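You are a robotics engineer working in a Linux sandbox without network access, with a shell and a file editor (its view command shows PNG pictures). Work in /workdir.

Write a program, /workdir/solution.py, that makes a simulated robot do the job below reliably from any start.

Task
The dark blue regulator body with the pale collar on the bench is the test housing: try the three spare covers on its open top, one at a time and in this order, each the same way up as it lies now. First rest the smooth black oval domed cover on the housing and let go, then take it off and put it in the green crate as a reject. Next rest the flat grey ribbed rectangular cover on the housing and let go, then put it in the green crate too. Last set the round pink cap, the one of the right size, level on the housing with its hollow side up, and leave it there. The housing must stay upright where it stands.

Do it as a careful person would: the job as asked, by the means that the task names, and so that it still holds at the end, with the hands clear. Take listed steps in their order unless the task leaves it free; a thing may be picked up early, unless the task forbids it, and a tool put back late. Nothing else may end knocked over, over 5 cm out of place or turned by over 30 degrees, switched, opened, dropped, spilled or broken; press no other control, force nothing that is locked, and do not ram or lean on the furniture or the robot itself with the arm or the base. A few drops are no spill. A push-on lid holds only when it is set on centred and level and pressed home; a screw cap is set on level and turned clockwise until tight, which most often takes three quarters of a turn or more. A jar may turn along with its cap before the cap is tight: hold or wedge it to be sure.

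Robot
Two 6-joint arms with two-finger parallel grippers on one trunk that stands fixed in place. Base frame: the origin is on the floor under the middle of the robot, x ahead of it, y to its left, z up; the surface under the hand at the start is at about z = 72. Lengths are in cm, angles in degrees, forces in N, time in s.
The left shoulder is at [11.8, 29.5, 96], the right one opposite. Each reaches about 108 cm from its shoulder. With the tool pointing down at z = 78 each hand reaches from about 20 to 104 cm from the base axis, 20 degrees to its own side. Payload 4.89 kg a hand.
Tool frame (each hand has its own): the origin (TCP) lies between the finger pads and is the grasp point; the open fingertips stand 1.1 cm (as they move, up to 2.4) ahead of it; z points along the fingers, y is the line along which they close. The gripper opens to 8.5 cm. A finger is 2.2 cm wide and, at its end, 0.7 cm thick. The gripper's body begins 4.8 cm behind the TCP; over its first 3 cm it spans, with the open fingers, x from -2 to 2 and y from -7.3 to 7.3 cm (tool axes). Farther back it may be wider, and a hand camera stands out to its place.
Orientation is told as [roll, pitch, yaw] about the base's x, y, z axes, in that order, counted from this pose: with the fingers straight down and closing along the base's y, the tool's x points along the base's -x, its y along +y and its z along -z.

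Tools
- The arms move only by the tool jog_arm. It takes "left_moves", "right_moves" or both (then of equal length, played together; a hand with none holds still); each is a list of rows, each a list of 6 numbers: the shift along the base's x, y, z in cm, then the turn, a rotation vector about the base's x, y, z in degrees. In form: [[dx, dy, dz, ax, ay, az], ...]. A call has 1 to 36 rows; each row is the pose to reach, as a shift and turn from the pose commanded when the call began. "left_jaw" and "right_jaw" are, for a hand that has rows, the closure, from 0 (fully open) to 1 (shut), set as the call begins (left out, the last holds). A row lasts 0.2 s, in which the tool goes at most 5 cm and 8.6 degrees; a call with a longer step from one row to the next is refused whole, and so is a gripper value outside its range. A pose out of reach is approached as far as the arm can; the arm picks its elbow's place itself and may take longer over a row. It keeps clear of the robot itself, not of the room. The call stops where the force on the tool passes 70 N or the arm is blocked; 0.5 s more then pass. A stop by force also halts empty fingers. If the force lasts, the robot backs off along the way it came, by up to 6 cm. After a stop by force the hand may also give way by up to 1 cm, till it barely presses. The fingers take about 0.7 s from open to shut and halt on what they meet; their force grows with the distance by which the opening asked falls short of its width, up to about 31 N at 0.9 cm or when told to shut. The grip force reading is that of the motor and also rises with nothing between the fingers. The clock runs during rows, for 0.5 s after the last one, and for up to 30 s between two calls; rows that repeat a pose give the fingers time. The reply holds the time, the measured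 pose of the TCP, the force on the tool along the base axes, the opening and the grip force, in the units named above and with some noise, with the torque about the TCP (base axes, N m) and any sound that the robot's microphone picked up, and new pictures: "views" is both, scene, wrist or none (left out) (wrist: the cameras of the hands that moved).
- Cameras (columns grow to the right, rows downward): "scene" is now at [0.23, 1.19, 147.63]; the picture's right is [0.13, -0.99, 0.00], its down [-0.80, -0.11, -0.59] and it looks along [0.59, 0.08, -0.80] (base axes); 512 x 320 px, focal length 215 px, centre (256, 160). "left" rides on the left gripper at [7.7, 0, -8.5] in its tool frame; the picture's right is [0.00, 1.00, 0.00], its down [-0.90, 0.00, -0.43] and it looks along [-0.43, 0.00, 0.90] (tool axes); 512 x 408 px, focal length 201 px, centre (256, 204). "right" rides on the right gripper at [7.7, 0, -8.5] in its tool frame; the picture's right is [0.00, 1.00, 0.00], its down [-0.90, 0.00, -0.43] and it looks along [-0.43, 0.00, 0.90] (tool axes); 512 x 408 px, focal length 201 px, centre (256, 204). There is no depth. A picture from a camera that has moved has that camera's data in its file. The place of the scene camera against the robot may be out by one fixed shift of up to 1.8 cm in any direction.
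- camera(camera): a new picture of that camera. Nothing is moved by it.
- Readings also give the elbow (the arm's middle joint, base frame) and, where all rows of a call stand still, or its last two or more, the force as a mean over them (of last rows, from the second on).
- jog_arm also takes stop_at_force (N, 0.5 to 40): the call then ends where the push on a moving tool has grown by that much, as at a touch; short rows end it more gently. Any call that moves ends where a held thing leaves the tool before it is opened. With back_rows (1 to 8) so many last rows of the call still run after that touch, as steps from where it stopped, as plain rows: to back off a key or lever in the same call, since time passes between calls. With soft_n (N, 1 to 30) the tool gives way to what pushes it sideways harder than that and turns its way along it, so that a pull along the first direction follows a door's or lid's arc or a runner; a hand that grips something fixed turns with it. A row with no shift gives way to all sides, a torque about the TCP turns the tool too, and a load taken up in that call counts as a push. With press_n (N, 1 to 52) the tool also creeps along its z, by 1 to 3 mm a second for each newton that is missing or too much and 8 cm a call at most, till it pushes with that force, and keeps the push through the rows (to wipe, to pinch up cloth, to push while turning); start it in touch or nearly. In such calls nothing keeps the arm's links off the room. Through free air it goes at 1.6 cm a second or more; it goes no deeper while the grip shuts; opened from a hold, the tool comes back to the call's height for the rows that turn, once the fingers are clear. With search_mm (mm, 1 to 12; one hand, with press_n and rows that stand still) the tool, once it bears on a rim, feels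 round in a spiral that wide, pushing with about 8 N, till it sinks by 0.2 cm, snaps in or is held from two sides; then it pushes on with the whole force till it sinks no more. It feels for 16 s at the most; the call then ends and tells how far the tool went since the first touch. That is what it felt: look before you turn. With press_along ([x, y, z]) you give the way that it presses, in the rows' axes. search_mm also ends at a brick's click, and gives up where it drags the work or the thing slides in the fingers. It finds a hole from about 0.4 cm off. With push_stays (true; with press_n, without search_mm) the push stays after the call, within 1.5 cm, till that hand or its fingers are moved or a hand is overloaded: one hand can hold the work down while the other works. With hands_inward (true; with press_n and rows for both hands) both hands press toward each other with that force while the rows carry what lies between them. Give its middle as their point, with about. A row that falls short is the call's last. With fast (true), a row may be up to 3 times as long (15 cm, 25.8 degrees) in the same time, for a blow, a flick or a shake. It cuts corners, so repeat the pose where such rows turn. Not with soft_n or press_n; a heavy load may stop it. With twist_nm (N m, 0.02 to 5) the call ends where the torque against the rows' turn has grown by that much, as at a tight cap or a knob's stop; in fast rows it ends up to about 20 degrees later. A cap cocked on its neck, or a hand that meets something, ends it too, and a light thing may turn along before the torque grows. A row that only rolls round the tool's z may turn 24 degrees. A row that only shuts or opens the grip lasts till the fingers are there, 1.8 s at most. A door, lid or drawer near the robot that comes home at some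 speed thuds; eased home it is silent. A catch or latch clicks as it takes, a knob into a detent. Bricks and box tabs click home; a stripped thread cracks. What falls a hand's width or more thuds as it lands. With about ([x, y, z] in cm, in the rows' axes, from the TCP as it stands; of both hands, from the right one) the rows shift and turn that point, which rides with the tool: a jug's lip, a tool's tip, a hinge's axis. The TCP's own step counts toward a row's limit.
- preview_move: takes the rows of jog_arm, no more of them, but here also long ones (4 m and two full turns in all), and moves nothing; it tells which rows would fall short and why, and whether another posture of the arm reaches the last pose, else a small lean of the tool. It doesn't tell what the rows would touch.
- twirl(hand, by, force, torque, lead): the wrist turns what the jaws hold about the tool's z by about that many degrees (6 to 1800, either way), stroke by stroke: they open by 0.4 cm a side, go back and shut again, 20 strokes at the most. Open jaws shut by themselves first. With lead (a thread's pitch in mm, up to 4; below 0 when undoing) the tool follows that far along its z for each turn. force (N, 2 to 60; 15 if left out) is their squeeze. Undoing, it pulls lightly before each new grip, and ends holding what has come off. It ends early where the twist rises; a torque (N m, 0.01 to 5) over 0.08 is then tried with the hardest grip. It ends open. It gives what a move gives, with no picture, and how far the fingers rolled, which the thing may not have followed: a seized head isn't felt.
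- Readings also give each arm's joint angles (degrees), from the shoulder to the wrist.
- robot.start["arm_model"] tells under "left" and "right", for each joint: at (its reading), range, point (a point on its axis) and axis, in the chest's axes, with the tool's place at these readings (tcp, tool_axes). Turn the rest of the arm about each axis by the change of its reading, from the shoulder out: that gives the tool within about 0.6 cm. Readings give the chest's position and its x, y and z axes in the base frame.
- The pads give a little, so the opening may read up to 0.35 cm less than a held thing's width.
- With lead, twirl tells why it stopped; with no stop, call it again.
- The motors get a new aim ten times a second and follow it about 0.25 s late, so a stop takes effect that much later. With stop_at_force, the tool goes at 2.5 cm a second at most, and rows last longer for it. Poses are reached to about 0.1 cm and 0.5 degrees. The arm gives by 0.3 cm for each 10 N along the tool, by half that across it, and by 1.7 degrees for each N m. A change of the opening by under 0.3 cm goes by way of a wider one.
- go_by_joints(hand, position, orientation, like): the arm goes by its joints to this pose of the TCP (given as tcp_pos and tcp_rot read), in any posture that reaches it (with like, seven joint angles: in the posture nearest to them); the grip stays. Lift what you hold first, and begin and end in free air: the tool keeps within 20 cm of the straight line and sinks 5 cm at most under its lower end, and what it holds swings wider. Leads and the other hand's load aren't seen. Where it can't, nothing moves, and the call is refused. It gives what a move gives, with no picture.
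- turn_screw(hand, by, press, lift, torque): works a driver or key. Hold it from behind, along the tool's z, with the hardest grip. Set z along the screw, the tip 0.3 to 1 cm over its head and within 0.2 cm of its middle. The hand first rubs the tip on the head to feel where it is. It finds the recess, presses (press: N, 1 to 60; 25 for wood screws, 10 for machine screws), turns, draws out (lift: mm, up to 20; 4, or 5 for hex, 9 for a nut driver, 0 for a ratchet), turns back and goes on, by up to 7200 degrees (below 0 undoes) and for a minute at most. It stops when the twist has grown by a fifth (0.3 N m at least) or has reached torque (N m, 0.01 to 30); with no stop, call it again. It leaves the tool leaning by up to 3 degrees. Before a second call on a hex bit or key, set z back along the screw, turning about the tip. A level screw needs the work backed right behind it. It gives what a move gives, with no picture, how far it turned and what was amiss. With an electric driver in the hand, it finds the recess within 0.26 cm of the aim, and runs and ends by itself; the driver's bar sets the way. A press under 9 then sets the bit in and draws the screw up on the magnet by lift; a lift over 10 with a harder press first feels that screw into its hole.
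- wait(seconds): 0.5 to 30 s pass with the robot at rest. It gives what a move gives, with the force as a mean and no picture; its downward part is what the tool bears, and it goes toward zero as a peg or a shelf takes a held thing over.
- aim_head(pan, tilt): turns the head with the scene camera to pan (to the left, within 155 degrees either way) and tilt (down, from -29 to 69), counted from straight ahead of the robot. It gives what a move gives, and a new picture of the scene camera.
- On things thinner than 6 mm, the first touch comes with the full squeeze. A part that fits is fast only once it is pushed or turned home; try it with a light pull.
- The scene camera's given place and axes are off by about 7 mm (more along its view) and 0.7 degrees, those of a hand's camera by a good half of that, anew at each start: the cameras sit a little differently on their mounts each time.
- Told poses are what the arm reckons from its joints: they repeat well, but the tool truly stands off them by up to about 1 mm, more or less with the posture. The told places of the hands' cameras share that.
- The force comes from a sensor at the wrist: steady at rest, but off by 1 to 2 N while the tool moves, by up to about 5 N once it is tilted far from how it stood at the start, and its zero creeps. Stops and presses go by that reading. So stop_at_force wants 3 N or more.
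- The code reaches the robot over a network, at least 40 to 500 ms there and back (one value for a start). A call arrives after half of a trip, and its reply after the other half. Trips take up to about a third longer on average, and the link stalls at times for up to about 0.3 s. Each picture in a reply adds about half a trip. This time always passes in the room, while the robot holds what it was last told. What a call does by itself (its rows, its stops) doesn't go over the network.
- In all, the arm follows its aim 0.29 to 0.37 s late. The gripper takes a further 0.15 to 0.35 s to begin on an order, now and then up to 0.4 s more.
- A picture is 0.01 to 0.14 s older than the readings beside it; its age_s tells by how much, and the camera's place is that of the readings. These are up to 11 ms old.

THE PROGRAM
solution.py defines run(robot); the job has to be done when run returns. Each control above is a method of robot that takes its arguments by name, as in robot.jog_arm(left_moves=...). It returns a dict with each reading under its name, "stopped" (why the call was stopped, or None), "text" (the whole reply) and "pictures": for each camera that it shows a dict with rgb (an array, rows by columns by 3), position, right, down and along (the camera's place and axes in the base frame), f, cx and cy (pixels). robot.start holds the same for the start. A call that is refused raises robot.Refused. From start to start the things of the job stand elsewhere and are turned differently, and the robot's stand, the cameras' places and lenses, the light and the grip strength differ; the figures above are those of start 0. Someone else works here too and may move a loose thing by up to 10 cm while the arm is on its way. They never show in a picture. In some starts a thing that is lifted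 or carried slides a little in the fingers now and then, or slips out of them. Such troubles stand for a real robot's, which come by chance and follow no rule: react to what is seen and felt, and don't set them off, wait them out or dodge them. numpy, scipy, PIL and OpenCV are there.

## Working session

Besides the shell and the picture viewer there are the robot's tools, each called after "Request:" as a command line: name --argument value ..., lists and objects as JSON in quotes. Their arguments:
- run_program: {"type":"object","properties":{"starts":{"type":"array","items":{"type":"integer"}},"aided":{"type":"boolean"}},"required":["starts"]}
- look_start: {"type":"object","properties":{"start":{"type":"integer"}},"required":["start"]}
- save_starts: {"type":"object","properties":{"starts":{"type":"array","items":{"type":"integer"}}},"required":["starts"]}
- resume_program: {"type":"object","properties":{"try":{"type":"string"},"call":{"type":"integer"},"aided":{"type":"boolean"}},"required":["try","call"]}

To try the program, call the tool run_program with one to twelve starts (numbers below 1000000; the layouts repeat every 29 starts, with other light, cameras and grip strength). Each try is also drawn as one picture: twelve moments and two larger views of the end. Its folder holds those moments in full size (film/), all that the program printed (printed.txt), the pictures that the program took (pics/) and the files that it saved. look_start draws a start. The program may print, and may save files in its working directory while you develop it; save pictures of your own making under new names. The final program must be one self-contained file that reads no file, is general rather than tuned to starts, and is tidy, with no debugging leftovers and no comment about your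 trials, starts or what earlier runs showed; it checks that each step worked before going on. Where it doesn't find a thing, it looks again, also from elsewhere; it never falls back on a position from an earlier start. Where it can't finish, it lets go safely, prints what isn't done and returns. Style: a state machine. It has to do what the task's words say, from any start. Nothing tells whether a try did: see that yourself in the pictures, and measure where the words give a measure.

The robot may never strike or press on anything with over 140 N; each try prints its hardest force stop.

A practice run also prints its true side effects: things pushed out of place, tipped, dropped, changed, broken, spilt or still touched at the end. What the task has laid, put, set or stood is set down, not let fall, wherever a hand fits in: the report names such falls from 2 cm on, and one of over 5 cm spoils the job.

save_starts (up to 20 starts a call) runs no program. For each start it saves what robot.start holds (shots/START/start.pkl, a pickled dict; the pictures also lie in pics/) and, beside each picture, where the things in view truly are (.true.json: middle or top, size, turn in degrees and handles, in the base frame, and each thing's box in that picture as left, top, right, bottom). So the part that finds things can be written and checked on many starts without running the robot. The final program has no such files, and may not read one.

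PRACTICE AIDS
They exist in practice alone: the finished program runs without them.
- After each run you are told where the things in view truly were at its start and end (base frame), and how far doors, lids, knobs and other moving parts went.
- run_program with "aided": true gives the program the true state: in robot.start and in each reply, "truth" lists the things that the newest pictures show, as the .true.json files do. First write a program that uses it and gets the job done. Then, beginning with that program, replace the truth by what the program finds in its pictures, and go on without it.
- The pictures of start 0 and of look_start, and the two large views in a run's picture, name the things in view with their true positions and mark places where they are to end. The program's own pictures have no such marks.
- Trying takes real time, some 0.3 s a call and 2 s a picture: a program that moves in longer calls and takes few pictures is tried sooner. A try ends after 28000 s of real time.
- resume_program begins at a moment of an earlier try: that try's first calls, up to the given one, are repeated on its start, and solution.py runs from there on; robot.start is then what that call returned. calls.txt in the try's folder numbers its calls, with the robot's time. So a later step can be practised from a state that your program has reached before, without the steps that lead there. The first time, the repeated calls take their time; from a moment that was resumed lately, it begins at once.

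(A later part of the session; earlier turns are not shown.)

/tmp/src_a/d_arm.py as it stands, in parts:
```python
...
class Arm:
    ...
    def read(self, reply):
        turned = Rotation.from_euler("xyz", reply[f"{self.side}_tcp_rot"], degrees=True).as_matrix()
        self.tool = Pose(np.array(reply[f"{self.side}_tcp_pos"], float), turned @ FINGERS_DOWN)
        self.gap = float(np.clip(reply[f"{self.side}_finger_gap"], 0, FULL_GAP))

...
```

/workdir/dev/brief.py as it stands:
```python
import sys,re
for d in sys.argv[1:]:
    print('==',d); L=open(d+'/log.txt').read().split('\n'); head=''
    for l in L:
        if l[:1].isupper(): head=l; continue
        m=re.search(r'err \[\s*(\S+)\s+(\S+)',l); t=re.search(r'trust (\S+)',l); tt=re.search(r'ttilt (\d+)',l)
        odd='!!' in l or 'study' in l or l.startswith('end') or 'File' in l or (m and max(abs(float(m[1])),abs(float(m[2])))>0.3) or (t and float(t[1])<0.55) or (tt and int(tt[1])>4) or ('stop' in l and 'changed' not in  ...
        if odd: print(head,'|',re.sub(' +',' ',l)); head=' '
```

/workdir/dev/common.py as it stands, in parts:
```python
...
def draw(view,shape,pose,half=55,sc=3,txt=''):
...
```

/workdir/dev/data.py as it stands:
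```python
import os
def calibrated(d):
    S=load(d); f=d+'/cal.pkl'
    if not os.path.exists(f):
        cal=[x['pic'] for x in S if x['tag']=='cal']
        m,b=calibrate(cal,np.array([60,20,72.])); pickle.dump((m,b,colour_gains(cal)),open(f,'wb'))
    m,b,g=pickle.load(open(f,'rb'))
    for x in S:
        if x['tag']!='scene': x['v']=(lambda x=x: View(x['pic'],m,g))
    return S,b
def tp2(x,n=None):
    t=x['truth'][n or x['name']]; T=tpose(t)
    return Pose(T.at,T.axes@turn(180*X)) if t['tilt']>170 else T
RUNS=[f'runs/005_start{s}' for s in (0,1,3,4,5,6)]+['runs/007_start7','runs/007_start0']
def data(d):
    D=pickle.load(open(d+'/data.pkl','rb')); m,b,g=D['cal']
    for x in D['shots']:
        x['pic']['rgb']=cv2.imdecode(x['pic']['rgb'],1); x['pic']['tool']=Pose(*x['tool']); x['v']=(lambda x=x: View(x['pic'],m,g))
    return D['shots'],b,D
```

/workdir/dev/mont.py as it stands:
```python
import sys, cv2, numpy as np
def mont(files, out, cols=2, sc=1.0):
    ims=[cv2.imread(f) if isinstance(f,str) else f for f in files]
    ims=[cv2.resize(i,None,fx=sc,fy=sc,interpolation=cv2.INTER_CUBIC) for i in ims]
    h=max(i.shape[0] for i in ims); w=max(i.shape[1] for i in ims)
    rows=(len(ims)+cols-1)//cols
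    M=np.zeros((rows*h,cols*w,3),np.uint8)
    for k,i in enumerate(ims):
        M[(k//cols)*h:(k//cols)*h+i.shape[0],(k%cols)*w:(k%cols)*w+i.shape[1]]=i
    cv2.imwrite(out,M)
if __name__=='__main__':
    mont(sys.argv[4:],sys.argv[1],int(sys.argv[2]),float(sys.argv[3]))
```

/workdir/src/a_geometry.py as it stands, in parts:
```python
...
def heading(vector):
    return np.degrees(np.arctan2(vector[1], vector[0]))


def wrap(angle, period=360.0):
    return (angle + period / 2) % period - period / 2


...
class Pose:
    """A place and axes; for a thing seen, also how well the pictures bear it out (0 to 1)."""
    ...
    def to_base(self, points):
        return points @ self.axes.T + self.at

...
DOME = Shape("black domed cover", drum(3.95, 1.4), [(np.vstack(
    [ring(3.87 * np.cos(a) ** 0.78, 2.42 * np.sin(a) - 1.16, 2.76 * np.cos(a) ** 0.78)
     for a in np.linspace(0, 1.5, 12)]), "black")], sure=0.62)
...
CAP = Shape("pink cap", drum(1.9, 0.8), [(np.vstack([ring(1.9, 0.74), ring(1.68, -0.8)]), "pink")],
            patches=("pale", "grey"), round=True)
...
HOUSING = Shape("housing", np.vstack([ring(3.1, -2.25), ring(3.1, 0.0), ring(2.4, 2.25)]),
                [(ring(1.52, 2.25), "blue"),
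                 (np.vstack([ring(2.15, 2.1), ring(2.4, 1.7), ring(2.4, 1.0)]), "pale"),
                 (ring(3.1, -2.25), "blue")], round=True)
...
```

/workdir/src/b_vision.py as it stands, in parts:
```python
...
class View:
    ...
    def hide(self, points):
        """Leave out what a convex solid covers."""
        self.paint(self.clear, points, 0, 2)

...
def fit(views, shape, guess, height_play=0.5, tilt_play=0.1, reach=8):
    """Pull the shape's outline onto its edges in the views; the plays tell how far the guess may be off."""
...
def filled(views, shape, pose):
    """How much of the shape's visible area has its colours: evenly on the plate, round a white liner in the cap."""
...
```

Request:
run_program --starts '[3,6,10,12]' --aided true

```text
start 3: the program ran to its end; ended at 606 s after 345 calls; force stops 0; side effects: none; picture: runs/016_start3/film.png
truly, at the start (base frame, cm): domed plastic cover middle [39.5, 6.4, 73.4], turned 19.0 degrees; regulator body middle [81.4, 17.2, 74.6], turned -100.0 degrees; crate plastic top [35.5, -24.1, 73.2], turned -90.0 degrees; ribbed plastic cover middle [53.8, 15.3, 72.6], turned 93.0 degrees; bottle cap middle [41.3, 34.1, 72.8], turned -14.0 degrees; green crate middle [35.5, -24.1, 80.5], turned -90.0 degrees; broken plastic housing middle [64.9, -22.0, 73.4], turned 156.0 degrees; yellow sack end middle [66.7, -9.9, 72.2], turned -90.0 degrees; plastic chip middle [70.2, -18.8, 72.9], turned -87.0 degrees; cold chisel middle [73.8, -11.6, 73.1], turned -99.0 degrees; grey sack end middle [70.3, -29.2, 72.2], turned -90.0 degrees; club hammer middle [61.7, 2.0, 73.9], turned -93.0 degrees; broken pipe clamp middle [76.0, -21.4, 72.6], turned -76.0 degrees; rubber gasket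 middle [75.3, -27.2, 73.4], turned -91.0 degrees; pipe bush middle [76.3, -3.4, 73.6], turned -77.0 degrees
truly, at the end (base frame, cm): domed plastic cover middle [38.4, -17.9, 74.6], turned 105.0 degrees; regulator body middle [81.4, 17.2, 74.6], turned -100.0 degrees; crate plastic top [35.5, -24.1, 73.2], turned -90.0 degrees; ribbed plastic cover middle [38.2, -30.0, 73.4], turned 180.0 degrees; bottle cap middle [81.5, 17.2, 77.7], turned -41.0 degrees; plastic ring middle [67.4, 12.9, 72.9], turned -95.0 degrees; threaded plastic ring middle [74.1, 22.0, 74.1], turned 0.0 degrees; trodden yellow sack middle [63.9, 27.7, 72.2], turned -90.0 degrees; plastic collar middle [81.4, 17.2, 76.2], turned -100.0 degrees; plastic cap middle [72.0, 27.5, 73.2], turned 146.0 degrees; threaded plastic ring middle [74.6, 29.2, 74.3], turned 2.0 degrees; club hammer middle [61.7, 2.0, 73.9], turned -93.0 degrees; valve spindle middle [82.7, 25.2, 73.2], turned -89.0 degrees; small pawl middle [76.5, 9.2, 72.2], turned 57.0 degrees; threaded plastic ring middle [78.8, 27.3, 73.0], turned -92.0 degrees; hex nut middle [79.6, 13.5, 72.3], turned -62.0 degrees
truly, parts that move: red regulator knob turns from 0 (shut) to 90 (open) degrees: -0 at the start, -0 to -0 on the way, -0 at the end; pliers handle turns from 0 (shut) to 28 (open) degrees: 0 at the start, 0 to 0 on the way, 0 at the end
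Setback in TRY_ON: it slipped out of the fingers
Setback in REJECT: it slipped out of the fingers
Setback in TRY_ON: it slipped out of the fingers
Setback in REJECT: it slipped out of the fingers
Setback in TRY_ON: it slipped out of the fingers
Done: both rejects were tried and are in the crate, and the pink cap is on the housing.

start 6: the program ran to its end; ended at 647 s after 416 calls; force stops 0; side effects: dome was dropped, not set down; domed plastic cover was let fall 22 cm into its place; picture: runs/016_start6/film.png
truly, at the start (base frame, cm): domed plastic cover middle [40.7, 17.4, 73.4], turned 127.0 degrees; regulator body middle [81.4, 17.2, 74.6], turned -100.0 degrees; crate plastic top [35.5, -24.1, 73.2], turned -90.0 degrees; ribbed plastic cover middle [56.0, 13.0, 72.6], turned -90.0 degrees; bottle cap middle [41.5, 29.1, 72.8], turned 161.0 degrees; green crate middle [35.5, -24.1, 80.5], turned -90.0 degrees; broken plastic housing middle [64.9, -22.0, 73.4], turned 156.0 degrees; yellow sack end middle [66.7, -9.9, 72.2], turned -90.0 degrees; plastic chip middle [70.2, -18.7, 72.9], turned -86.0 degrees; cold chisel middle [73.8, -11.6, 73.1], turned -99.0 degrees; club hammer middle [61.7, 2.0, 73.9], turned -93.0 degrees; pipe bush middle [76.3, -3.4, 73.6], turned -77.0 degrees; grey sack end middle [70.3, -29.1, 72.2], turned -90.0 degrees; cap nut middle [69.6, 3.7, 72.7], turned -79.0 degrees
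truly, at the end (base frame, cm): domed plastic cover middle [38.5, -18.5, 74.6], turned 45.0 degrees; regulator body middle [82.4, 17.2, 74.6], turned -98.0 degrees; crate plastic top [35.5, -24.4, 73.2], turned -90.0 degrees; ribbed plastic cover middle [35.8, 10.0, 72.2], turned -90.0 degrees; bottle cap middle [41.5, 29.1, 72.8], turned 161.0 degrees; open cream sack middle [45.7, 72.5, 81.6], turned -90.0 degrees
truly, parts that move: red regulator knob turns from 0 (shut) to 90 (open) degrees: -0 at the start, -0 to -0 on the way, -0 at the end; pliers handle turns from 0 (shut) to 28 (open) degrees: 0 at the start, 0 to 0 on the way, 0 at the end; orange regulator knob turns from 0 (shut) to 90 (open) degrees: 0 at the start, 0 to 0 on the way, 0 at the end
Setback in TRY_ON: it slipped out of the fingers
Setback in REJECT: it slipped out of the fingers
Setback in TRY_ON: it slipped out of the fingers
Setback in PICK: the fingers closed to 0.0 cm instead of 7.9 cm
Setback in TURN_OVER: stopped in row 1 (left hand): the held thing left the tool; the commanded pose is now the measured one
Setback in TURN_OVER: it slipped out of the fingers
Setback in TRY_ON: the housing had to be measured again
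Setback in REJECT: it slipped out of the fingers
Setback in REJECT: the left hand fell short
Setback in REJECT: the left hand fell short
Setback in REJECT: the left hand fell short
Not done: the grey ribbed cover has not been put in the crate.
Not done: the pink cap has not been left on the housing.

start 10: the program ran to its end; ended at 558 s after 310 calls; force stops 0; side effects: none; picture: runs/016_start10/film.png
truly, at the start (base frame, cm): domed plastic cover middle [40.7, 17.1, 73.4], turned 14.0 degrees; regulator body middle [81.4, 17.2, 74.6], turned -100.0 degrees; crate plastic top [35.5, -24.1, 73.2], turned -90.0 degrees; ribbed plastic cover middle [58.6, 13.5, 72.6], turned 138.0 degrees; bottle cap middle [42.0, 37.9, 72.8], turned -1.0 degrees; green crate middle [35.5, -24.1, 80.5], turned -90.0 degrees; trodden yellow sack middle [63.9, 27.7, 72.2], turned -90.0 degrees; brass nipple middle [74.0, 36.9, 72.9], turned 6.0 degrees; threaded plastic ring middle [74.6, 29.2, 74.3], turned 3.0 degrees; plastic cap middle [72.0, 27.6, 73.2], turned 146.0 degrees; rubber diaphragm middle [76.8, 33.7, 73.6], turned -81.0 degrees; threaded plastic ring middle [78.3, 41.4, 74.2], turned -149.0 degrees; threaded plastic ring middle [74.0, 22.0, 74.1], turned -1.0 degrees
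truly, at the end (base frame, cm): domed plastic cover middle [38.7, -18.7, 74.6], turned 131.0 degrees; regulator body middle [81.4, 17.2, 74.6], turned -99.0 degrees; crate plastic top [35.5, -24.6, 73.2], turned -90.0 degrees; ribbed plastic cover middle [38.3, -30.6, 73.4], turned 180.0 degrees; bottle cap middle [81.4, 17.1, 77.7], turned 1.0 degrees; plastic ring middle [66.1, 11.6, 72.8], turned -102.0 degrees; threaded plastic ring middle [74.0, 22.0, 74.1], turned -1.0 degrees; trodden yellow sack middle [63.9, 27.7, 72.2], turned -90.0 degrees; plastic collar middle [81.4, 17.2, 76.2], turned -99.0 degrees; plastic cap middle [72.0, 27.5, 73.2], turned 146.0 degrees; threaded plastic ring middle [74.6, 29.2, 74.3], turned 2.0 degrees; club hammer middle [61.7, 2.0, 73.9], turned -93.0 degrees; valve spindle middle [82.7, 25.2, 73.2], turned -89.0 degrees; small pawl middle [76.5, 9.3, 72.2], turned 57.0 degrees; threaded plastic ring middle [78.8, 27.3, 73.0], turned -92.0 degrees; hex nut middle [79.6, 13.6, 72.3], turned -62.0 degrees
truly, parts that move: orange regulator knob turns from 0 (shut) to 90 (open) degrees: 0 at the start, 0 to 0 on the way, 0 at the end; red regulator knob turns from 0 (shut) to 90 (open) degrees: -0 at the start, -0 to -0 on the way, -0 at the end; pliers handle turns from 0 (shut) to 28 (open) degrees: 0 at the start, 0 to 0 on the way, 0 at the end
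Setback in TRY_ON: it slipped out of the fingers
Setback in REJECT: it slipped out of the fingers
Setback in REJECT: it slipped out of the fingers
Setback in TRY_ON: it slipped out of the fingers
Done: both rejects were tried and are in the crate, and the pink cap is on the housing.

start 12: the program ran to its end; ended at 835 s after 590 calls; force stops 0; side effects: white tipped; spindle was pushed out of place; picture: runs/016_start12/film.png
truly, at the start (base frame, cm): domed plastic cover middle [45.8, 7.0, 73.4], turned -25.0 degrees; regulator body middle [86.4, 17.2, 74.6], turned -100.0 degrees; crate plastic top [40.5, -24.1, 73.2], turned -90.0 degrees; ribbed plastic cover middle [63.8, 14.3, 72.6], turned 36.0 degrees; bottle cap middle [51.3, 24.7, 72.8], turned 117.0 degrees; green crate middle [40.5, -24.1, 80.5], turned -90.0 degrees
truly, at the end (base frame, cm): domed plastic cover middle [43.4, -20.4, 74.6], turned 180.0 degrees; regulator body middle [86.3, 17.3, 74.6], turned -100.0 degrees; crate plastic top [40.5, -24.1, 73.2], turned -90.0 degrees; ribbed plastic cover middle [43.4, -30.2, 73.4], turned -90.0 degrees; bottle cap middle [83.1, 21.9, 73.2], turned -52.0 degrees; open cream sack middle [50.7, 72.5, 81.6], turned -90.0 degrees
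truly, parts that move: orange regulator knob turns from 0 (shut) to 90 (open) degrees: 0 at the start, 0 to 0 on the way, 0 at the end; red regulator knob turns from 0 (shut) to 90 (open) degrees: -0 at the start, -0 to -0 on the way, -0 at the end; pliers handle turns from 0 (shut) to 28 (open) degrees: 0 at the start, 0 to 0 on the way, -0 at the end
Setback in TRY_ON: it slipped out of the fingers
Setback in TRY_ON: the housing had to be measured again
Setback in TRY_ON: the housing had to be measured again
Setback in TRY_ON: the housing had to be measured again
Setback in REJECT: it slipped out of the fingers
Setback in TRY_ON: it slipped out of the fingers
Setback in PICK: it slipped out of the fingers
Setback in REJECT: it slipped out of the fingers
Setback in TRY_ON: it slipped out of the fingers
Setback in PICK: a finger met something above the edge of the pink cap
Setback in PICK: a finger met something above the edge of the pink cap
Setback in PICK: a finger met something above the edge of the pink cap
Setback in PICK: a finger met something above the edge of the pink cap
Setback in PICK: a finger met something above the edge of the pink cap
Setback in PICK: a finger met something above the edge of the pink cap
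Setback in PICK: a finger met something above the edge of the pink cap
Setback in PICK: a finger met something above the edge of the pink cap
Not done: the pink cap has not been left on the housing.
```

```bash
cd /workdir && python dev/brief.py runs/016_* | cut -c1-220
```

```text
== runs/016_start10
TRY_ON black t=118 call=64 shot=22 |  !! staged slip ('try_on', 'blac') [69.76 17.2 79.58]
  |  !! it slipped out of the fingers
LOCATE black t=130 call=69 shot=22 |  study from [70.19 17.22 73.89] 0.92 -> black d [70.19 17.22 73.94] tilt 0 trust 0.92 err [-0.01 0.02 0.14] ttilt 0
REJECT black t=217 call=121 shot=34 |  !! staged slip ('reject', 'blac') [38.42 3.27 89.91]
  |  !! it slipped out of the fingers
LOCATE black t=232 call=127 shot=34 |  study from [39.87 -0.64 75.5 ] 0.75 -> black d [39.81 -0.54 73.82] tilt 173 trust 0.89 err [-0.09 0.16 0.42] ttilt 180
  |  black d [39.81 -0.54 73.82] tilt 173 trust 0.89 err [-0.09 0.16 0.42] ttilt 180
PICK black t=247 call=141 shot=39 |  grip w 7.9 gap 7.89 yaw -87 lean 13 rel [0.05 0. 0.7 ]
  |  black d [39.85 -0.75 73.59] tilt 173 trust 0.88 err [ 0.05 -0.15 -2.21] ttilt 180
REJECT black t=276 call=153 shot=41 |  held black d [ 38.39 -17.91 98.2 ] tilt 175 trust 0.94 err [-0.11 0.09 0.2 ] ttilt 175 slid [0.11 0.14 0.01]
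  |  black d [ 39.71 -18.88 74.75] tilt 0 trust 0.54 err [ 1.01 -0.18 0.15] ttilt 180
REJECT grey  t=371 call=206 shot=52 |  !! staged slip ('reject', 'grey') [38.79 1.88 90.4 ]
  |  !! it slipped out of the fingers
LOCATE grey  t=386 call=212 shot=52 |  study from [39.31 1.9 72.35] 0.94 -> grey ri [39.33 1.88 72.41] tilt 3 trust 0.94 err [ 0.03 -0.02 0.21] ttilt 0
TRY_ON pink  t=482 call=266 shot=65 |  !! staged slip ('try_on', 'pink') [65.71 25.52 79.59]
  |  !! it slipped out of the fingers
LOCATE pink  t=493 call=271 shot=65 |  study from [65.79 25.64 72.73] 0.74 -> pink ca [65.74 25.57 73.18] tilt 0 trust 0.64 err [ 0.04 0.07 -0.02] ttilt 0
NEXT pink  t=553 call=309 shot=75 | end t 557.8 cpu 63
== runs/016_start12
PICK black t=80 call=51 shot=20 |  black d [45.73 7.01 73.45] tilt 0 trust 0.43 err [-0.07 0.01 -2.35] ttilt 0
TRY_ON black t=101 call=64 shot=22 |  !! staged slip ('try_on', 'blac') [75.56 14.48 79.78]
  |  !! it slipped out of the fingers
LOCATE black t=111 call=69 shot=22 |  study from [76.32 14.7 74.26] 0.9 -> black d [76.44 14.83 74.45] tilt 8 trust 0.89 err [-0.06 0.03 0.05] ttilt 9
  |  black d [76.44 14.83 74.45] tilt 8 trust 0.89 err [-0.06 0.03 0.05] ttilt 9
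PICK black t=123 call=83 shot=27 |  grip w 7.9 gap 7.75 yaw -121 lean 3 rel [ 0.03 0.04 -0.43]
  |  black d [76.43 14.84 74.48] tilt 8 trust 0.79 err [ 0.03 0.04 -2.32] ttilt 9
TRY_ON black t=151 call=95 shot=29 |  held black d [87.3 14.79 93.43] tilt 7 trust 0.88 err [-0. -0.01 0.13] ttilt 7 slid [-0.11 -0. -0.01]
  |  held black d [87.31 19.73 93.53] tilt 7 trust 0.89 err [-0.09 -0.07 0.13] ttilt 7 slid [ 0.03 -0.01 -0. ]
  |  held black d [91.3 17.18 83.19] tilt 8 trust 0.89 err [ 0. -0.02 0.19] ttilt 7 slid [-0.02 -0.01 0. ]
  |  held black d [84.28 17.25 83.25] tilt 7 trust 0.87 err [-0.02 -0.05 0.15] ttilt 7 slid [-0.02 0.02 -0. ]
  |  !! the housing had to be measured again
TRY_ON black t=168 call=111 shot=34 |  held black d [87.34 14.71 93.45] tilt 7 trust 0.87 err [0.04 0.01 0.15] ttilt 7 slid [-0.15 -0.01 -0. ]
  |  held black d [87.24 19.76 93.5 ] tilt 7 trust 0.88 err [-0.06 -0.04 0.1 ] ttilt 7 slid [ 0.05 0.02 -0. ]
  |  held black d [91.34 17.23 83.18] tilt 7 trust 0.87 err [-0.06 -0.07 0.18] ttilt 7 slid [-0.03 -0.03 0. ]
  |  held black d [84.36 17.26 83.16] tilt 7 trust 0.87 err [-0.04 -0.04 0.16] ttilt 7 slid [-0.04 -0.01 -0.01]
  |  !! the housing had to be measured again
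TRY_ON black t=182 call=127 shot=39 |  held black d [87.28 14.81 93.49] tilt 7 trust 0.85 err [-0.02 0.01 0.09] ttilt 7 slid [-0.12 0.02 -0. ]
  |  held black d [87.35 19.78 93.45] tilt 7 trust 0.89 err [-0.05 -0.02 0.15] ttilt 7 slid [ 0.04 0.02 -0.01]
  |  held black d [91.28 17.2 83.16] tilt 8 trust 0.86 err [-0.02 0. 0.16] ttilt 7 slid [-0.07 -0.02 -0. ]
  |  held black d [84.31 17.31 83.23] tilt 7 trust 0.85 err [-0.09 0.01 0.13] ttilt 7 slid [ 0.04 0. -0. ]
  |  !! the housing had to be measured again
TRY_ON black t=196 call=143 shot=44 |  housing [86.41 17.25 74.62] tilt 0 trust 0.48 err [0.01 0.05 0.02] ttilt 0
REJECT black t=230 call=169 shot=49 |  !! staged slip ('reject', 'blac') [72.06 14.52 79.03]
  |  !! it slipped out of the fingers
LOCATE black t=240 call=174 shot=49 |  study from [72.18 16.09 74.46] 0.9 -> black d [72.16 16.08 74.59] tilt 0 trust 0.89 err [-0.04 -0.12 0.19] ttilt 10
  |  black d [72.16 16.08 74.59] tilt 0 trust 0.89 err [-0.04 -0.12 0.19] ttilt 10
PICK black t=252 call=188 shot=54 |  black d [72.2 16.08 74.54] tilt 0 trust 0.87 err [-0. -0.12 -2.36] ttilt 10
REJECT black t=278 call=201 shot=56 |  held black d [ 43.48 -18.17 97.66] tilt 0 trust 0.85 err [-0.02 -0.27 0.06] ttilt 15 slid [-0.03 -0.05 -0. ]
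TRY_ON grey  t=322 call=229 shot=62 |  !! staged slip ('try_on', 'grey') [77.96 16.21 80.44]
  |  !! it slipped out of the fingers
LOCATE grey  t=331 call=234 shot=62 |  study from [77.97 16.24 72.75] 0.83 -> grey ri [77.94 16.22 72.75] tilt 0 trust 0.85 err [-0.06 0.02 0.15] ttilt 0
PICK grey  t=342 call=248 shot=67 |  grip w 4.8 gap 4.80 yaw 15 lean 12 rel [-1.24 -0.05 2.4 ]
TRY_ON grey  t=366 call=261 shot=69 |  housing [86.44 17.23 74.62] tilt 0 trust 0.52 err [0.04 0.03 0.02] ttilt 0
PICK grey  t=382 call=274 shot=72 |  stop e tool; the commande [86.25, 17.24, 81.63] [-0.4, 0.3, -0.5] 0.0
  |  !! it slipped out of the fingers
LOCATE grey  t=403 call=288 shot=74 |  study from [86.02 17.34 73.34] 0.36 -> grey ri [86.23 17.31 77.25] tilt 1 trust 0.85 err [0.03 0.01 0.15] ttilt 0
REJECT grey  t=440 call=315 shot=81 |  !! staged slip ('reject', 'grey') [ 43.47 -11.89 95.06]
  |  !! it slipped out of the fingers
LOCATE grey  t=454 call=321 shot=81 |  study from [ 43.48 -10.7 73.45] 0.89 -> grey ri [ 43.49 -10.72 73.64] tilt 5 trust 0.88 err [-0.01 -0.02 0.24] ttilt 0
PICK grey  t=466 call=335 shot=86 |  grip w 6.4 gap 6.39 yaw 90 lean 12 rel [-0.03 -0.05 1.72]
TRY_ON pink  t=532 call=374 shot=94 |  !! staged slip ('try_on', 'pink') [81.03 18.34 80.77]
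  |  !! it slipped out of the fingers
LOCATE pink  t=544 call=380 shot=94 |  study from [82.9 22.09 72.23] 0.2 -> pink ca [82.89 22.12 73.18] tilt 180 trust 0.65 err [-0.01 0.02 -0.02] ttilt 180
  |  pink ca [82.89 22.12 73.18] tilt 180 trust 0.65 err [-0.01 0.02 -0.02] ttilt 180
PICK pink  t=556 call=394 shot=99 |  !! a finger met something above the edge of the pink cap
LOCATE pink  t=579 call=406 shot=101 |  study from [82.91 22.11 72.17] 0.18 -> pink ca [82.91 22.12 73.11] tilt 180 trust 0.68 err [ 0.01 0.02 -0.09] ttilt 180
  |  pink ca [82.91 22.12 73.11] tilt 180 trust 0.68 err [ 0.01 0.02 -0.09] ttilt 180
PICK pink  t=592 call=420 shot=106 |  !! a finger met something above the edge of the pink cap
LOCATE pink  t=614 call=432 shot=108 |  study from [82.92 22.13 72.12] 0.2 -> pink ca [82.88 22.12 73.17] tilt 180 trust 0.68 err [-0.02 0.02 -0.03] ttilt 180
  |  pink ca [82.88 22.12 73.17] tilt 180 trust 0.68 err [-0.02 0.02 -0.03] ttilt 180
PICK pink  t=628 call=446 shot=113 |  !! a finger met something above the edge of the pink cap
LOCATE pink  t=651 call=458 shot=115 |  study from [82.97 21.94 72.45] 0.19 -> pink ca [83.04 21.96 73.16] tilt 180 trust 0.68 err [-0.06 -0.04 -0.04] ttilt 180
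  |  pink ca [83.04 21.96 73.16] tilt 180 trust 0.68 err [-0.06 -0.04 -0.04] ttilt 180
PICK pink  t=664 call=472 shot=120 |  !! a finger met something above the edge of the pink cap
LOCATE pink  t=686 call=484 shot=122 |  study from [82.94 21.98 72.44] 0.19 -> pink ca [83.03 21.96 73.17] tilt 179 trust 0.76 err [-0.07 -0.04 -0.03] ttilt 180
  |  pink ca [83.03 21.96 73.17] tilt 179 trust 0.76 err [-0.07 -0.04 -0.03] ttilt 180
PICK pink  t=700 call=498 shot=127 |  !! a finger met something above the edge of the pink cap
LOCATE pink  t=721 call=510 shot=129 |  study from [82.88 21.87 73.02] 0.17 -> pink ca [83.04 21.98 73.15] tilt 180 trust 0.71 err [-0.06 -0.02 -0.05] ttilt 180
  |  pink ca [83.04 21.98 73.15] tilt 180 trust 0.71 err [-0.06 -0.02 -0.05] ttilt 180
PICK pink  t=733 call=524 shot=134 |  !! a finger met something above the edge of the pink cap
LOCATE pink  t=756 call=536 shot=136 |  study from [82.94 21.98 72.52] 0.19 -> pink ca [83.05 21.95 73.14] tilt 180 trust 0.75 err [-0.05 -0.05 -0.06] ttilt 180
  |  pink ca [83.05 21.95 73.14] tilt 180 trust 0.75 err [-0.05 -0.05 -0.06] ttilt 180
PICK pink  t=770 call=550 shot=141 |  !! a finger met something above the edge of the pink cap
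LOCATE pink  t=793 call=562 shot=143 |  study from [82.93 21.94 72.6 ] 0.17 -> pink ca [83.05 21.96 73.17] tilt 180 trust 0.73 err [-0.05 -0.04 -0.03] ttilt 180
  |  pink ca [83.05 21.96 73.17] tilt 180 trust 0.73 err [-0.05 -0.04 -0.03] ttilt 180
PICK pink  t=806 call=576 shot=148 |  !! a finger met something above the edge of the pink cap
GIVE_UP pink  t=825 call=585 shot=150 | end t 835.2 cpu 152
== runs/016_start3
TRY_ON black t=119 call=64 shot=22 |  !! staged slip ('try_on', 'blac') [70.14 14.38 79.55]
  |  !! it slipped out of the fingers
LOCATE black t=131 call=69 shot=22 |  study from [71.86 13.91 74.13] 0.9 -> black d [71.96 13.98 74.42] tilt 8 trust 0.92 err [-0.04 0.08 0.02] ttilt 9
  |  black d [71.96 13.98 74.42] tilt 8 trust 0.92 err [-0.04 0.08 0.02] ttilt 9
PICK black t=146 call=83 shot=27 |  grip w 7.9 gap 7.97 yaw 52 lean 6 rel [-0.05 0.01 -0.24]
  |  black d [71.98 13.99 74.43] tilt 8 trust 0.94 err [-0.02 -0.01 -2.37] ttilt 9
TRY_ON black t=176 call=96 shot=29 |  held black d [81.3 17.28 80.68] tilt 7 trust 0.94 err [-0.1 0.08 0.08] ttilt 6 slid [ 0.08 0.06 -0.01]
REJECT black t=218 call=121 shot=34 |  !! staged slip ('reject', 'blac') [38.49 2.26 91.8 ]
  |  !! it slipped out of the fingers
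LOCATE black t=232 call=127 shot=34 |  study from [38.41 1.94 73.2 ] 0.97 -> black d [38.42 1.93 73.42] tilt 0 trust 0.95 err [-0.08 0.03 0.02] ttilt 0
PICK black t=247 call=141 shot=39 |  grip w 7.9 gap 7.83 yaw -89 lean 12 rel [ 0. -0.01 0.17]
TRY_ON grey  t=329 call=182 shot=47 |  !! staged slip ('try_on', 'grey') [70.33 16.55 79.25]
  |  !! it slipped out of the fingers
LOCATE grey  t=339 call=187 shot=47 |  study from [70.24 16.6 73.3 ] 0.77 -> grey ri [70.29 16.61 73.37] tilt 10 trust 0.88 err [-0.01 0.11 0.17] ttilt 8
  |  grey ri [70.29 16.61 73.37] tilt 10 trust 0.88 err [-0.01 0.11 0.17] ttilt 8
PICK grey  t=354 call=201 shot=52 |  grip w 6.4 gap 6.40 yaw 3 lean 4 rel [-1.24 -0.03 1.48]
  |  grey ri [70.29 16.6 73.36] tilt 10 trust 0.81 err [-0.11 -0. -2.24] ttilt 9
REJECT grey  t=421 call=239 shot=59 |  !! staged slip ('reject', 'grey') [38.45 2.45 90.39]
  |  !! it slipped out of the fingers
LOCATE grey  t=436 call=245 shot=59 |  study from [38.41 2.42 72.47] 0.98 -> grey ri [38.42 2.42 72.31] tilt 0 trust 0.93 err [-0.08 0.02 0.11] ttilt 0
TRY_ON pink  t=529 call=299 shot=72 |  !! staged slip ('try_on', 'pink') [70.65 21.68 80.02]
  |  !! it slipped out of the fingers
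LOCATE pink  t=542 call=305 shot=72 |  study from [70.23 22.18 72.71] 0.74 -> pink ca [70.15 22.07 73.24] tilt 1 trust 0.64 err [-0.05 0.07 0.04] ttilt 0
NEXT pink  t=601 call=344 shot=82 | end t 605.7 cpu 70
== runs/016_start6
TRY_ON black t=97 call=64 shot=22 |  !! staged slip ('try_on', 'blac') [75.7 17.26 80.06]
  |  !! it slipped out of the fingers
LOCATE black t=108 call=70 shot=22 |  study from [74.75 17.28 73.87] 0.96 -> black d [74.73 17.25 74.03] tilt 0 trust 0.90 err [ 0.23 -0.05 0.03] ttilt 3
REJECT black t=181 call=123 shot=34 |  !! staged slip ('reject', 'blac') [ 38.57 -13.54 95.64]
  |  !! it slipped out of the fingers
LOCATE black t=196 call=130 shot=34 |  study from [ 38.97 -13.32 74.64] 0.97 -> black d [ 38.97 -13.34 74.72] tilt 0 trust 0.95 err [0.17 0.06 0.12] ttilt 0
TRY_ON grey  t=276 call=185 shot=47 |  !! staged slip ('try_on', 'grey') [78.82 16.77 80.3 ]
  |  !! it slipped out of the fingers
LOCATE grey  t=286 call=190 shot=47 |  study from [75.92 16.58 72.85] 0.82 -> grey ri [75.88 16.56 72.74] tilt 180 trust 0.87 err [0.08 0.06 0.14] ttilt 180
  |  grey ri [75.88 16.56 72.74] tilt 180 trust 0.87 err [0.08 0.06 0.14] ttilt 180
PICK grey  t=297 call=204 shot=52 |  grip w 7.9 gap 0.00 yaw 42 lean 12 rel [-0.74 0.37 2.92]
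  |  !! the fingers closed to 0.0 cm instead of 7.9 cm
LOCATE grey  t=323 call=217 shot=54 |  study from [76.04 17.75 72.86] 0.82 -> grey ri [76.02 17.73 72.82] tilt 176 trust 0.86 err [0.12 0.03 0.22] ttilt 180
  |  grey ri [76.02 17.73 72.82] tilt 176 trust 0.86 err [0.12 0.03 0.22] ttilt 180
PICK grey  t=335 call=231 shot=59 |  grip w 7.9 gap 7.92 yaw -26 lean 2 rel [0.01 0.02 1.12]
  |  grey ri [76.01 17.74 72.82] tilt 176 trust 0.78 err [ 0.11 0.04 -2.28] ttilt 180
TURN_OVER grey  t=358 call=244 shot=61 |  held grey ri [75.88 17.78 75.3 ] tilt 176 trust 0.84 err [-0.02 0.08 0.2 ] ttilt 180 slid [ 0.09 0. -0.01]
  |  stop e tool; the commande [47.36, -1.02, 112.18] [0.6, -0.6, -2.2] 5.24
  |  grip w 7.4 gap 5.24 yaw 55 lean 90 rel [0.07 0.01 1.27]
  |  !! stopped in row 1 (left hand): the held thing left the tool; the commanded pose is now the measured one
TURN_OVER grey  t=390 call=255 shot=62 |  held grey ri [ 48.08 0.03 112.11] tilt 90 trust 0.84 err [ 5.18 -14.57 39.91] ttilt 180 slid [0. 0. 0.]
  |  !! it slipped out of the fingers
LOCATE grey  t=397 call=259 shot=63 |  study from [43. 14.76 72.05] 0.97 -> grey ri [43.09 14.66 72.29] tilt 180 trust 0.94 err [0.19 0.06 0.09] ttilt 180
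  |  grey ri [43.09 14.66 72.29] tilt 180 trust 0.94 err [0.19 0.06 0.09] ttilt 180
PICK grey  t=409 call=273 shot=68 |  grey ri [43.05 14.65 72.27] tilt 180 trust 0.79 err [ 0.15 -0.05 -2.43] ttilt 180
TURN_OVER grey  t=432 call=286 shot=70 |  held grey ri [42.96 14.71 74.72] tilt 180 trust 0.77 err [0.06 0.01 0.02] ttilt 180 slid [0.06 0.05 0. ]
  |  grip w 4.8 gap 4.79 yaw 55 lean 90 rel [-0.05 0.01 1.62]
LOCATE grey  t=488 call=304 shot=71 |  study from [40.21 8.02 72.31] 0.96 -> grey ri [40.18 8. 72.4 ] tilt 0 trust 0.91 err [0.08 0. 0.2 ] ttilt 0
TRY_ON grey  t=524 call=331 shot=78 |  !! the housing had to be measured again
REJECT grey  t=568 call=369 shot=88 |  !! staged slip ('reject', 'grey') [38.46 -4.14 93.08]
  |  !! it slipped out of the fingers
LOCATE grey  t=582 call=375 shot=88 |  study from [38.75 1.39 72.28] 0.76 -> grey ri [38.72 1.37 72.33] tilt 180 trust 0.92 err [ 0.12 -0.03 0.13] ttilt 180
  |  grey ri [38.72 1.37 72.33] tilt 180 trust 0.92 err [ 0.12 -0.03 0.13] ttilt 180
PICK grey  t=592 call=389 shot=93 |  grip w 6.4 gap 6.39 yaw -62 lean 12 rel [-1.23 -0.04 2.04]
  |  grey ri [38.81 1.14 72.32] tilt 180 trust 0.63 err [ 0.11 -0.26 -2.38] ttilt 180
REJECT grey  t=615 call=402 shot=95 |  !! follow the left hand fell short goal [ 36.94 -30.1 98.44] at [ 36.98 -26.37 97.77] n 18 maxz 98.44126064023001 TEXT ['left hand out of reach, approached as far as the arm can: ro
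  |  !! the left hand fell short
REJECT grey  t=620 call=403 shot=95 |  !! follow the left hand fell short goal [ 36.94 -30.1 98.44] at [ 37. -26.36 97.79] n 2 maxz 98.44126064023001 TEXT ['left hand out of reach, approached as far as the arm can: row 1
  |  !! the left hand fell short
REJECT grey  t=621 call=404 shot=95 |  !! follow the left hand fell short goal [ 36.94 -30.1 98.44] at [ 37. -26.36 97.79] n 2 maxz 98.44126064023001 TEXT ['left hand out of reach, approached as far as the arm can: row 1
  |  !! the left hand fell short
GIVE_UP grey  t=622 call=405 shot=95 | end t 647.1 cpu 86
```

```bash
cd /workdir; grep -n -A16 "staged slip ('reject', 'blac')" runs/016_start6/log.txt | cut -c1-170; grep -A3 "^PICK pink\|^    stop" runs/016_start12/log.txt | grep stop | tail -8; cat > dev/t26.py <<'E'
exec(open('dev/common.py').read())
S,b,D=data('runs/016_start12'); ims=[]
for i in (21,):
    x=S[i]; v=x['v'](); p=fit([v],DOME,tp2(x)); ims.append(draw(v,DOME,p,half=160,sc=1,txt='%.2f f%.2f'%(p.trust,filled([v],DOME,p))))
for i in (29,34,44):
    x=S[i]; v=x['v'](); v.hide(Pose(*x['held']).to_base(DOME.skin*1.05)); k=Pose(*x['poses']['regulator body']); p=fit([v],HOUSING,k,0.002,0.01); print(p.at-k.at,p.trust)
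    ims.append(draw(v,HOUSING,p,half=160,sc=1,txt='%.2f'%p.trust))
for i in (96,100,107,114):
    x=S[i]; v=x['v'](); ims.append(draw(v,CAP,tp2(x),half=160,sc=1,txt='%d yaw %.0f'%(i,wrap(heading(x['tool'][1][:,1])-90))))
mont(ims,'dev/a.png',4,1)
E
python dev/t26.py
```

```text
34:    !! staged slip ('reject', 'blac') [ 38.57 -13.54  95.64]
35-    !! it slipped out of the fingers
36-RECOVER black t=193 call=128 shot=34
37-LOCATE black t=196 call=130 shot=34
38-    study from [ 38.97 -13.32  74.64] 0.97 -> black d [ 38.97 -13.34  74.72] tilt 0 trust 0.95 err [0.17 0.06 0.12] ttilt 0
39-    black d [ 38.97 -13.34  74.72] tilt 0 trust 0.95 err [0.17 0.06 0.12] ttilt 0
40-PICK black t=208 call=144 shot=39
41-    stop changed by as much a [39.01, -13.41, 74.33] [0.9, 0.0, 0.2] 8.52
42-    grip w 7.9 gap 7.92 yaw 84 lean 0 rel [-0.01 -0.09 -0.11]
43-    black d [ 38.97 -13.38  74.77] tilt 0 trust 0.92 err [ 0.07  0.02 -2.23] ttilt 0
44-REJECT black t=234 call=157 shot=41
45-    held black d [ 38.7  -17.98  97.74] tilt 0 trust 0.91 err [0.   0.02 0.14] ttilt 0 slid [-0.06 -0.    0.  ]
46-    stop changed by as much a [38.48, -18.14, 74.69] [1.2, 0.0, 0.1] 7.92
47-    black d [ 38.61 -18.11  74.68] tilt 0 trust 0.97 err [ 0.11 -0.01  0.08] ttilt 0
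48-NEXT black t=252 call=166 shot=43
49-LOCATE grey  t=252 call=166 shot=43
50-    grey ri [56.13 13.04 72.65] tilt 0 trust 0.80 err [0.13 0.04 0.05] ttilt 0
    stop changed by as much a [82.94, 22.1, 75.67] [-0.2, -0.1, 0.9] 5.64
    stop changed by as much a [82.94, 22.17, 75.8] [-0.4, 0.4, 0.6] 5.64
    stop changed by as much a [82.86, 22.17, 75.74] [-0.8, 0.0, 0.7] 5.64
    stop changed by as much a [83.0, 21.58, 77.1] [-0.1, 0.0, 1.4] 4.65
    stop changed by as much a [83.08, 21.97, 78.25] [-0.4, 1.0, 0.4] 5.64
    stop changed by as much a [83.13, 22.01, 76.79] [0.1, 0.9, -0.3] 5.64
    stop changed by as much a [83.01, 21.98, 75.37] [-0.4, 0.2, 0.3] 5.64
    stop changed by as much a [83.04, 22.05, 75.55] [-0.1, 0.3, 0.9] 5.64
[ 0.04 -0.01  0.  ] 0.5448688252357735
[0.05 0.01 0.  ] 0.6303528389429938
[ 0.04  0.02 -0.  ] 0.6014497610238883
```

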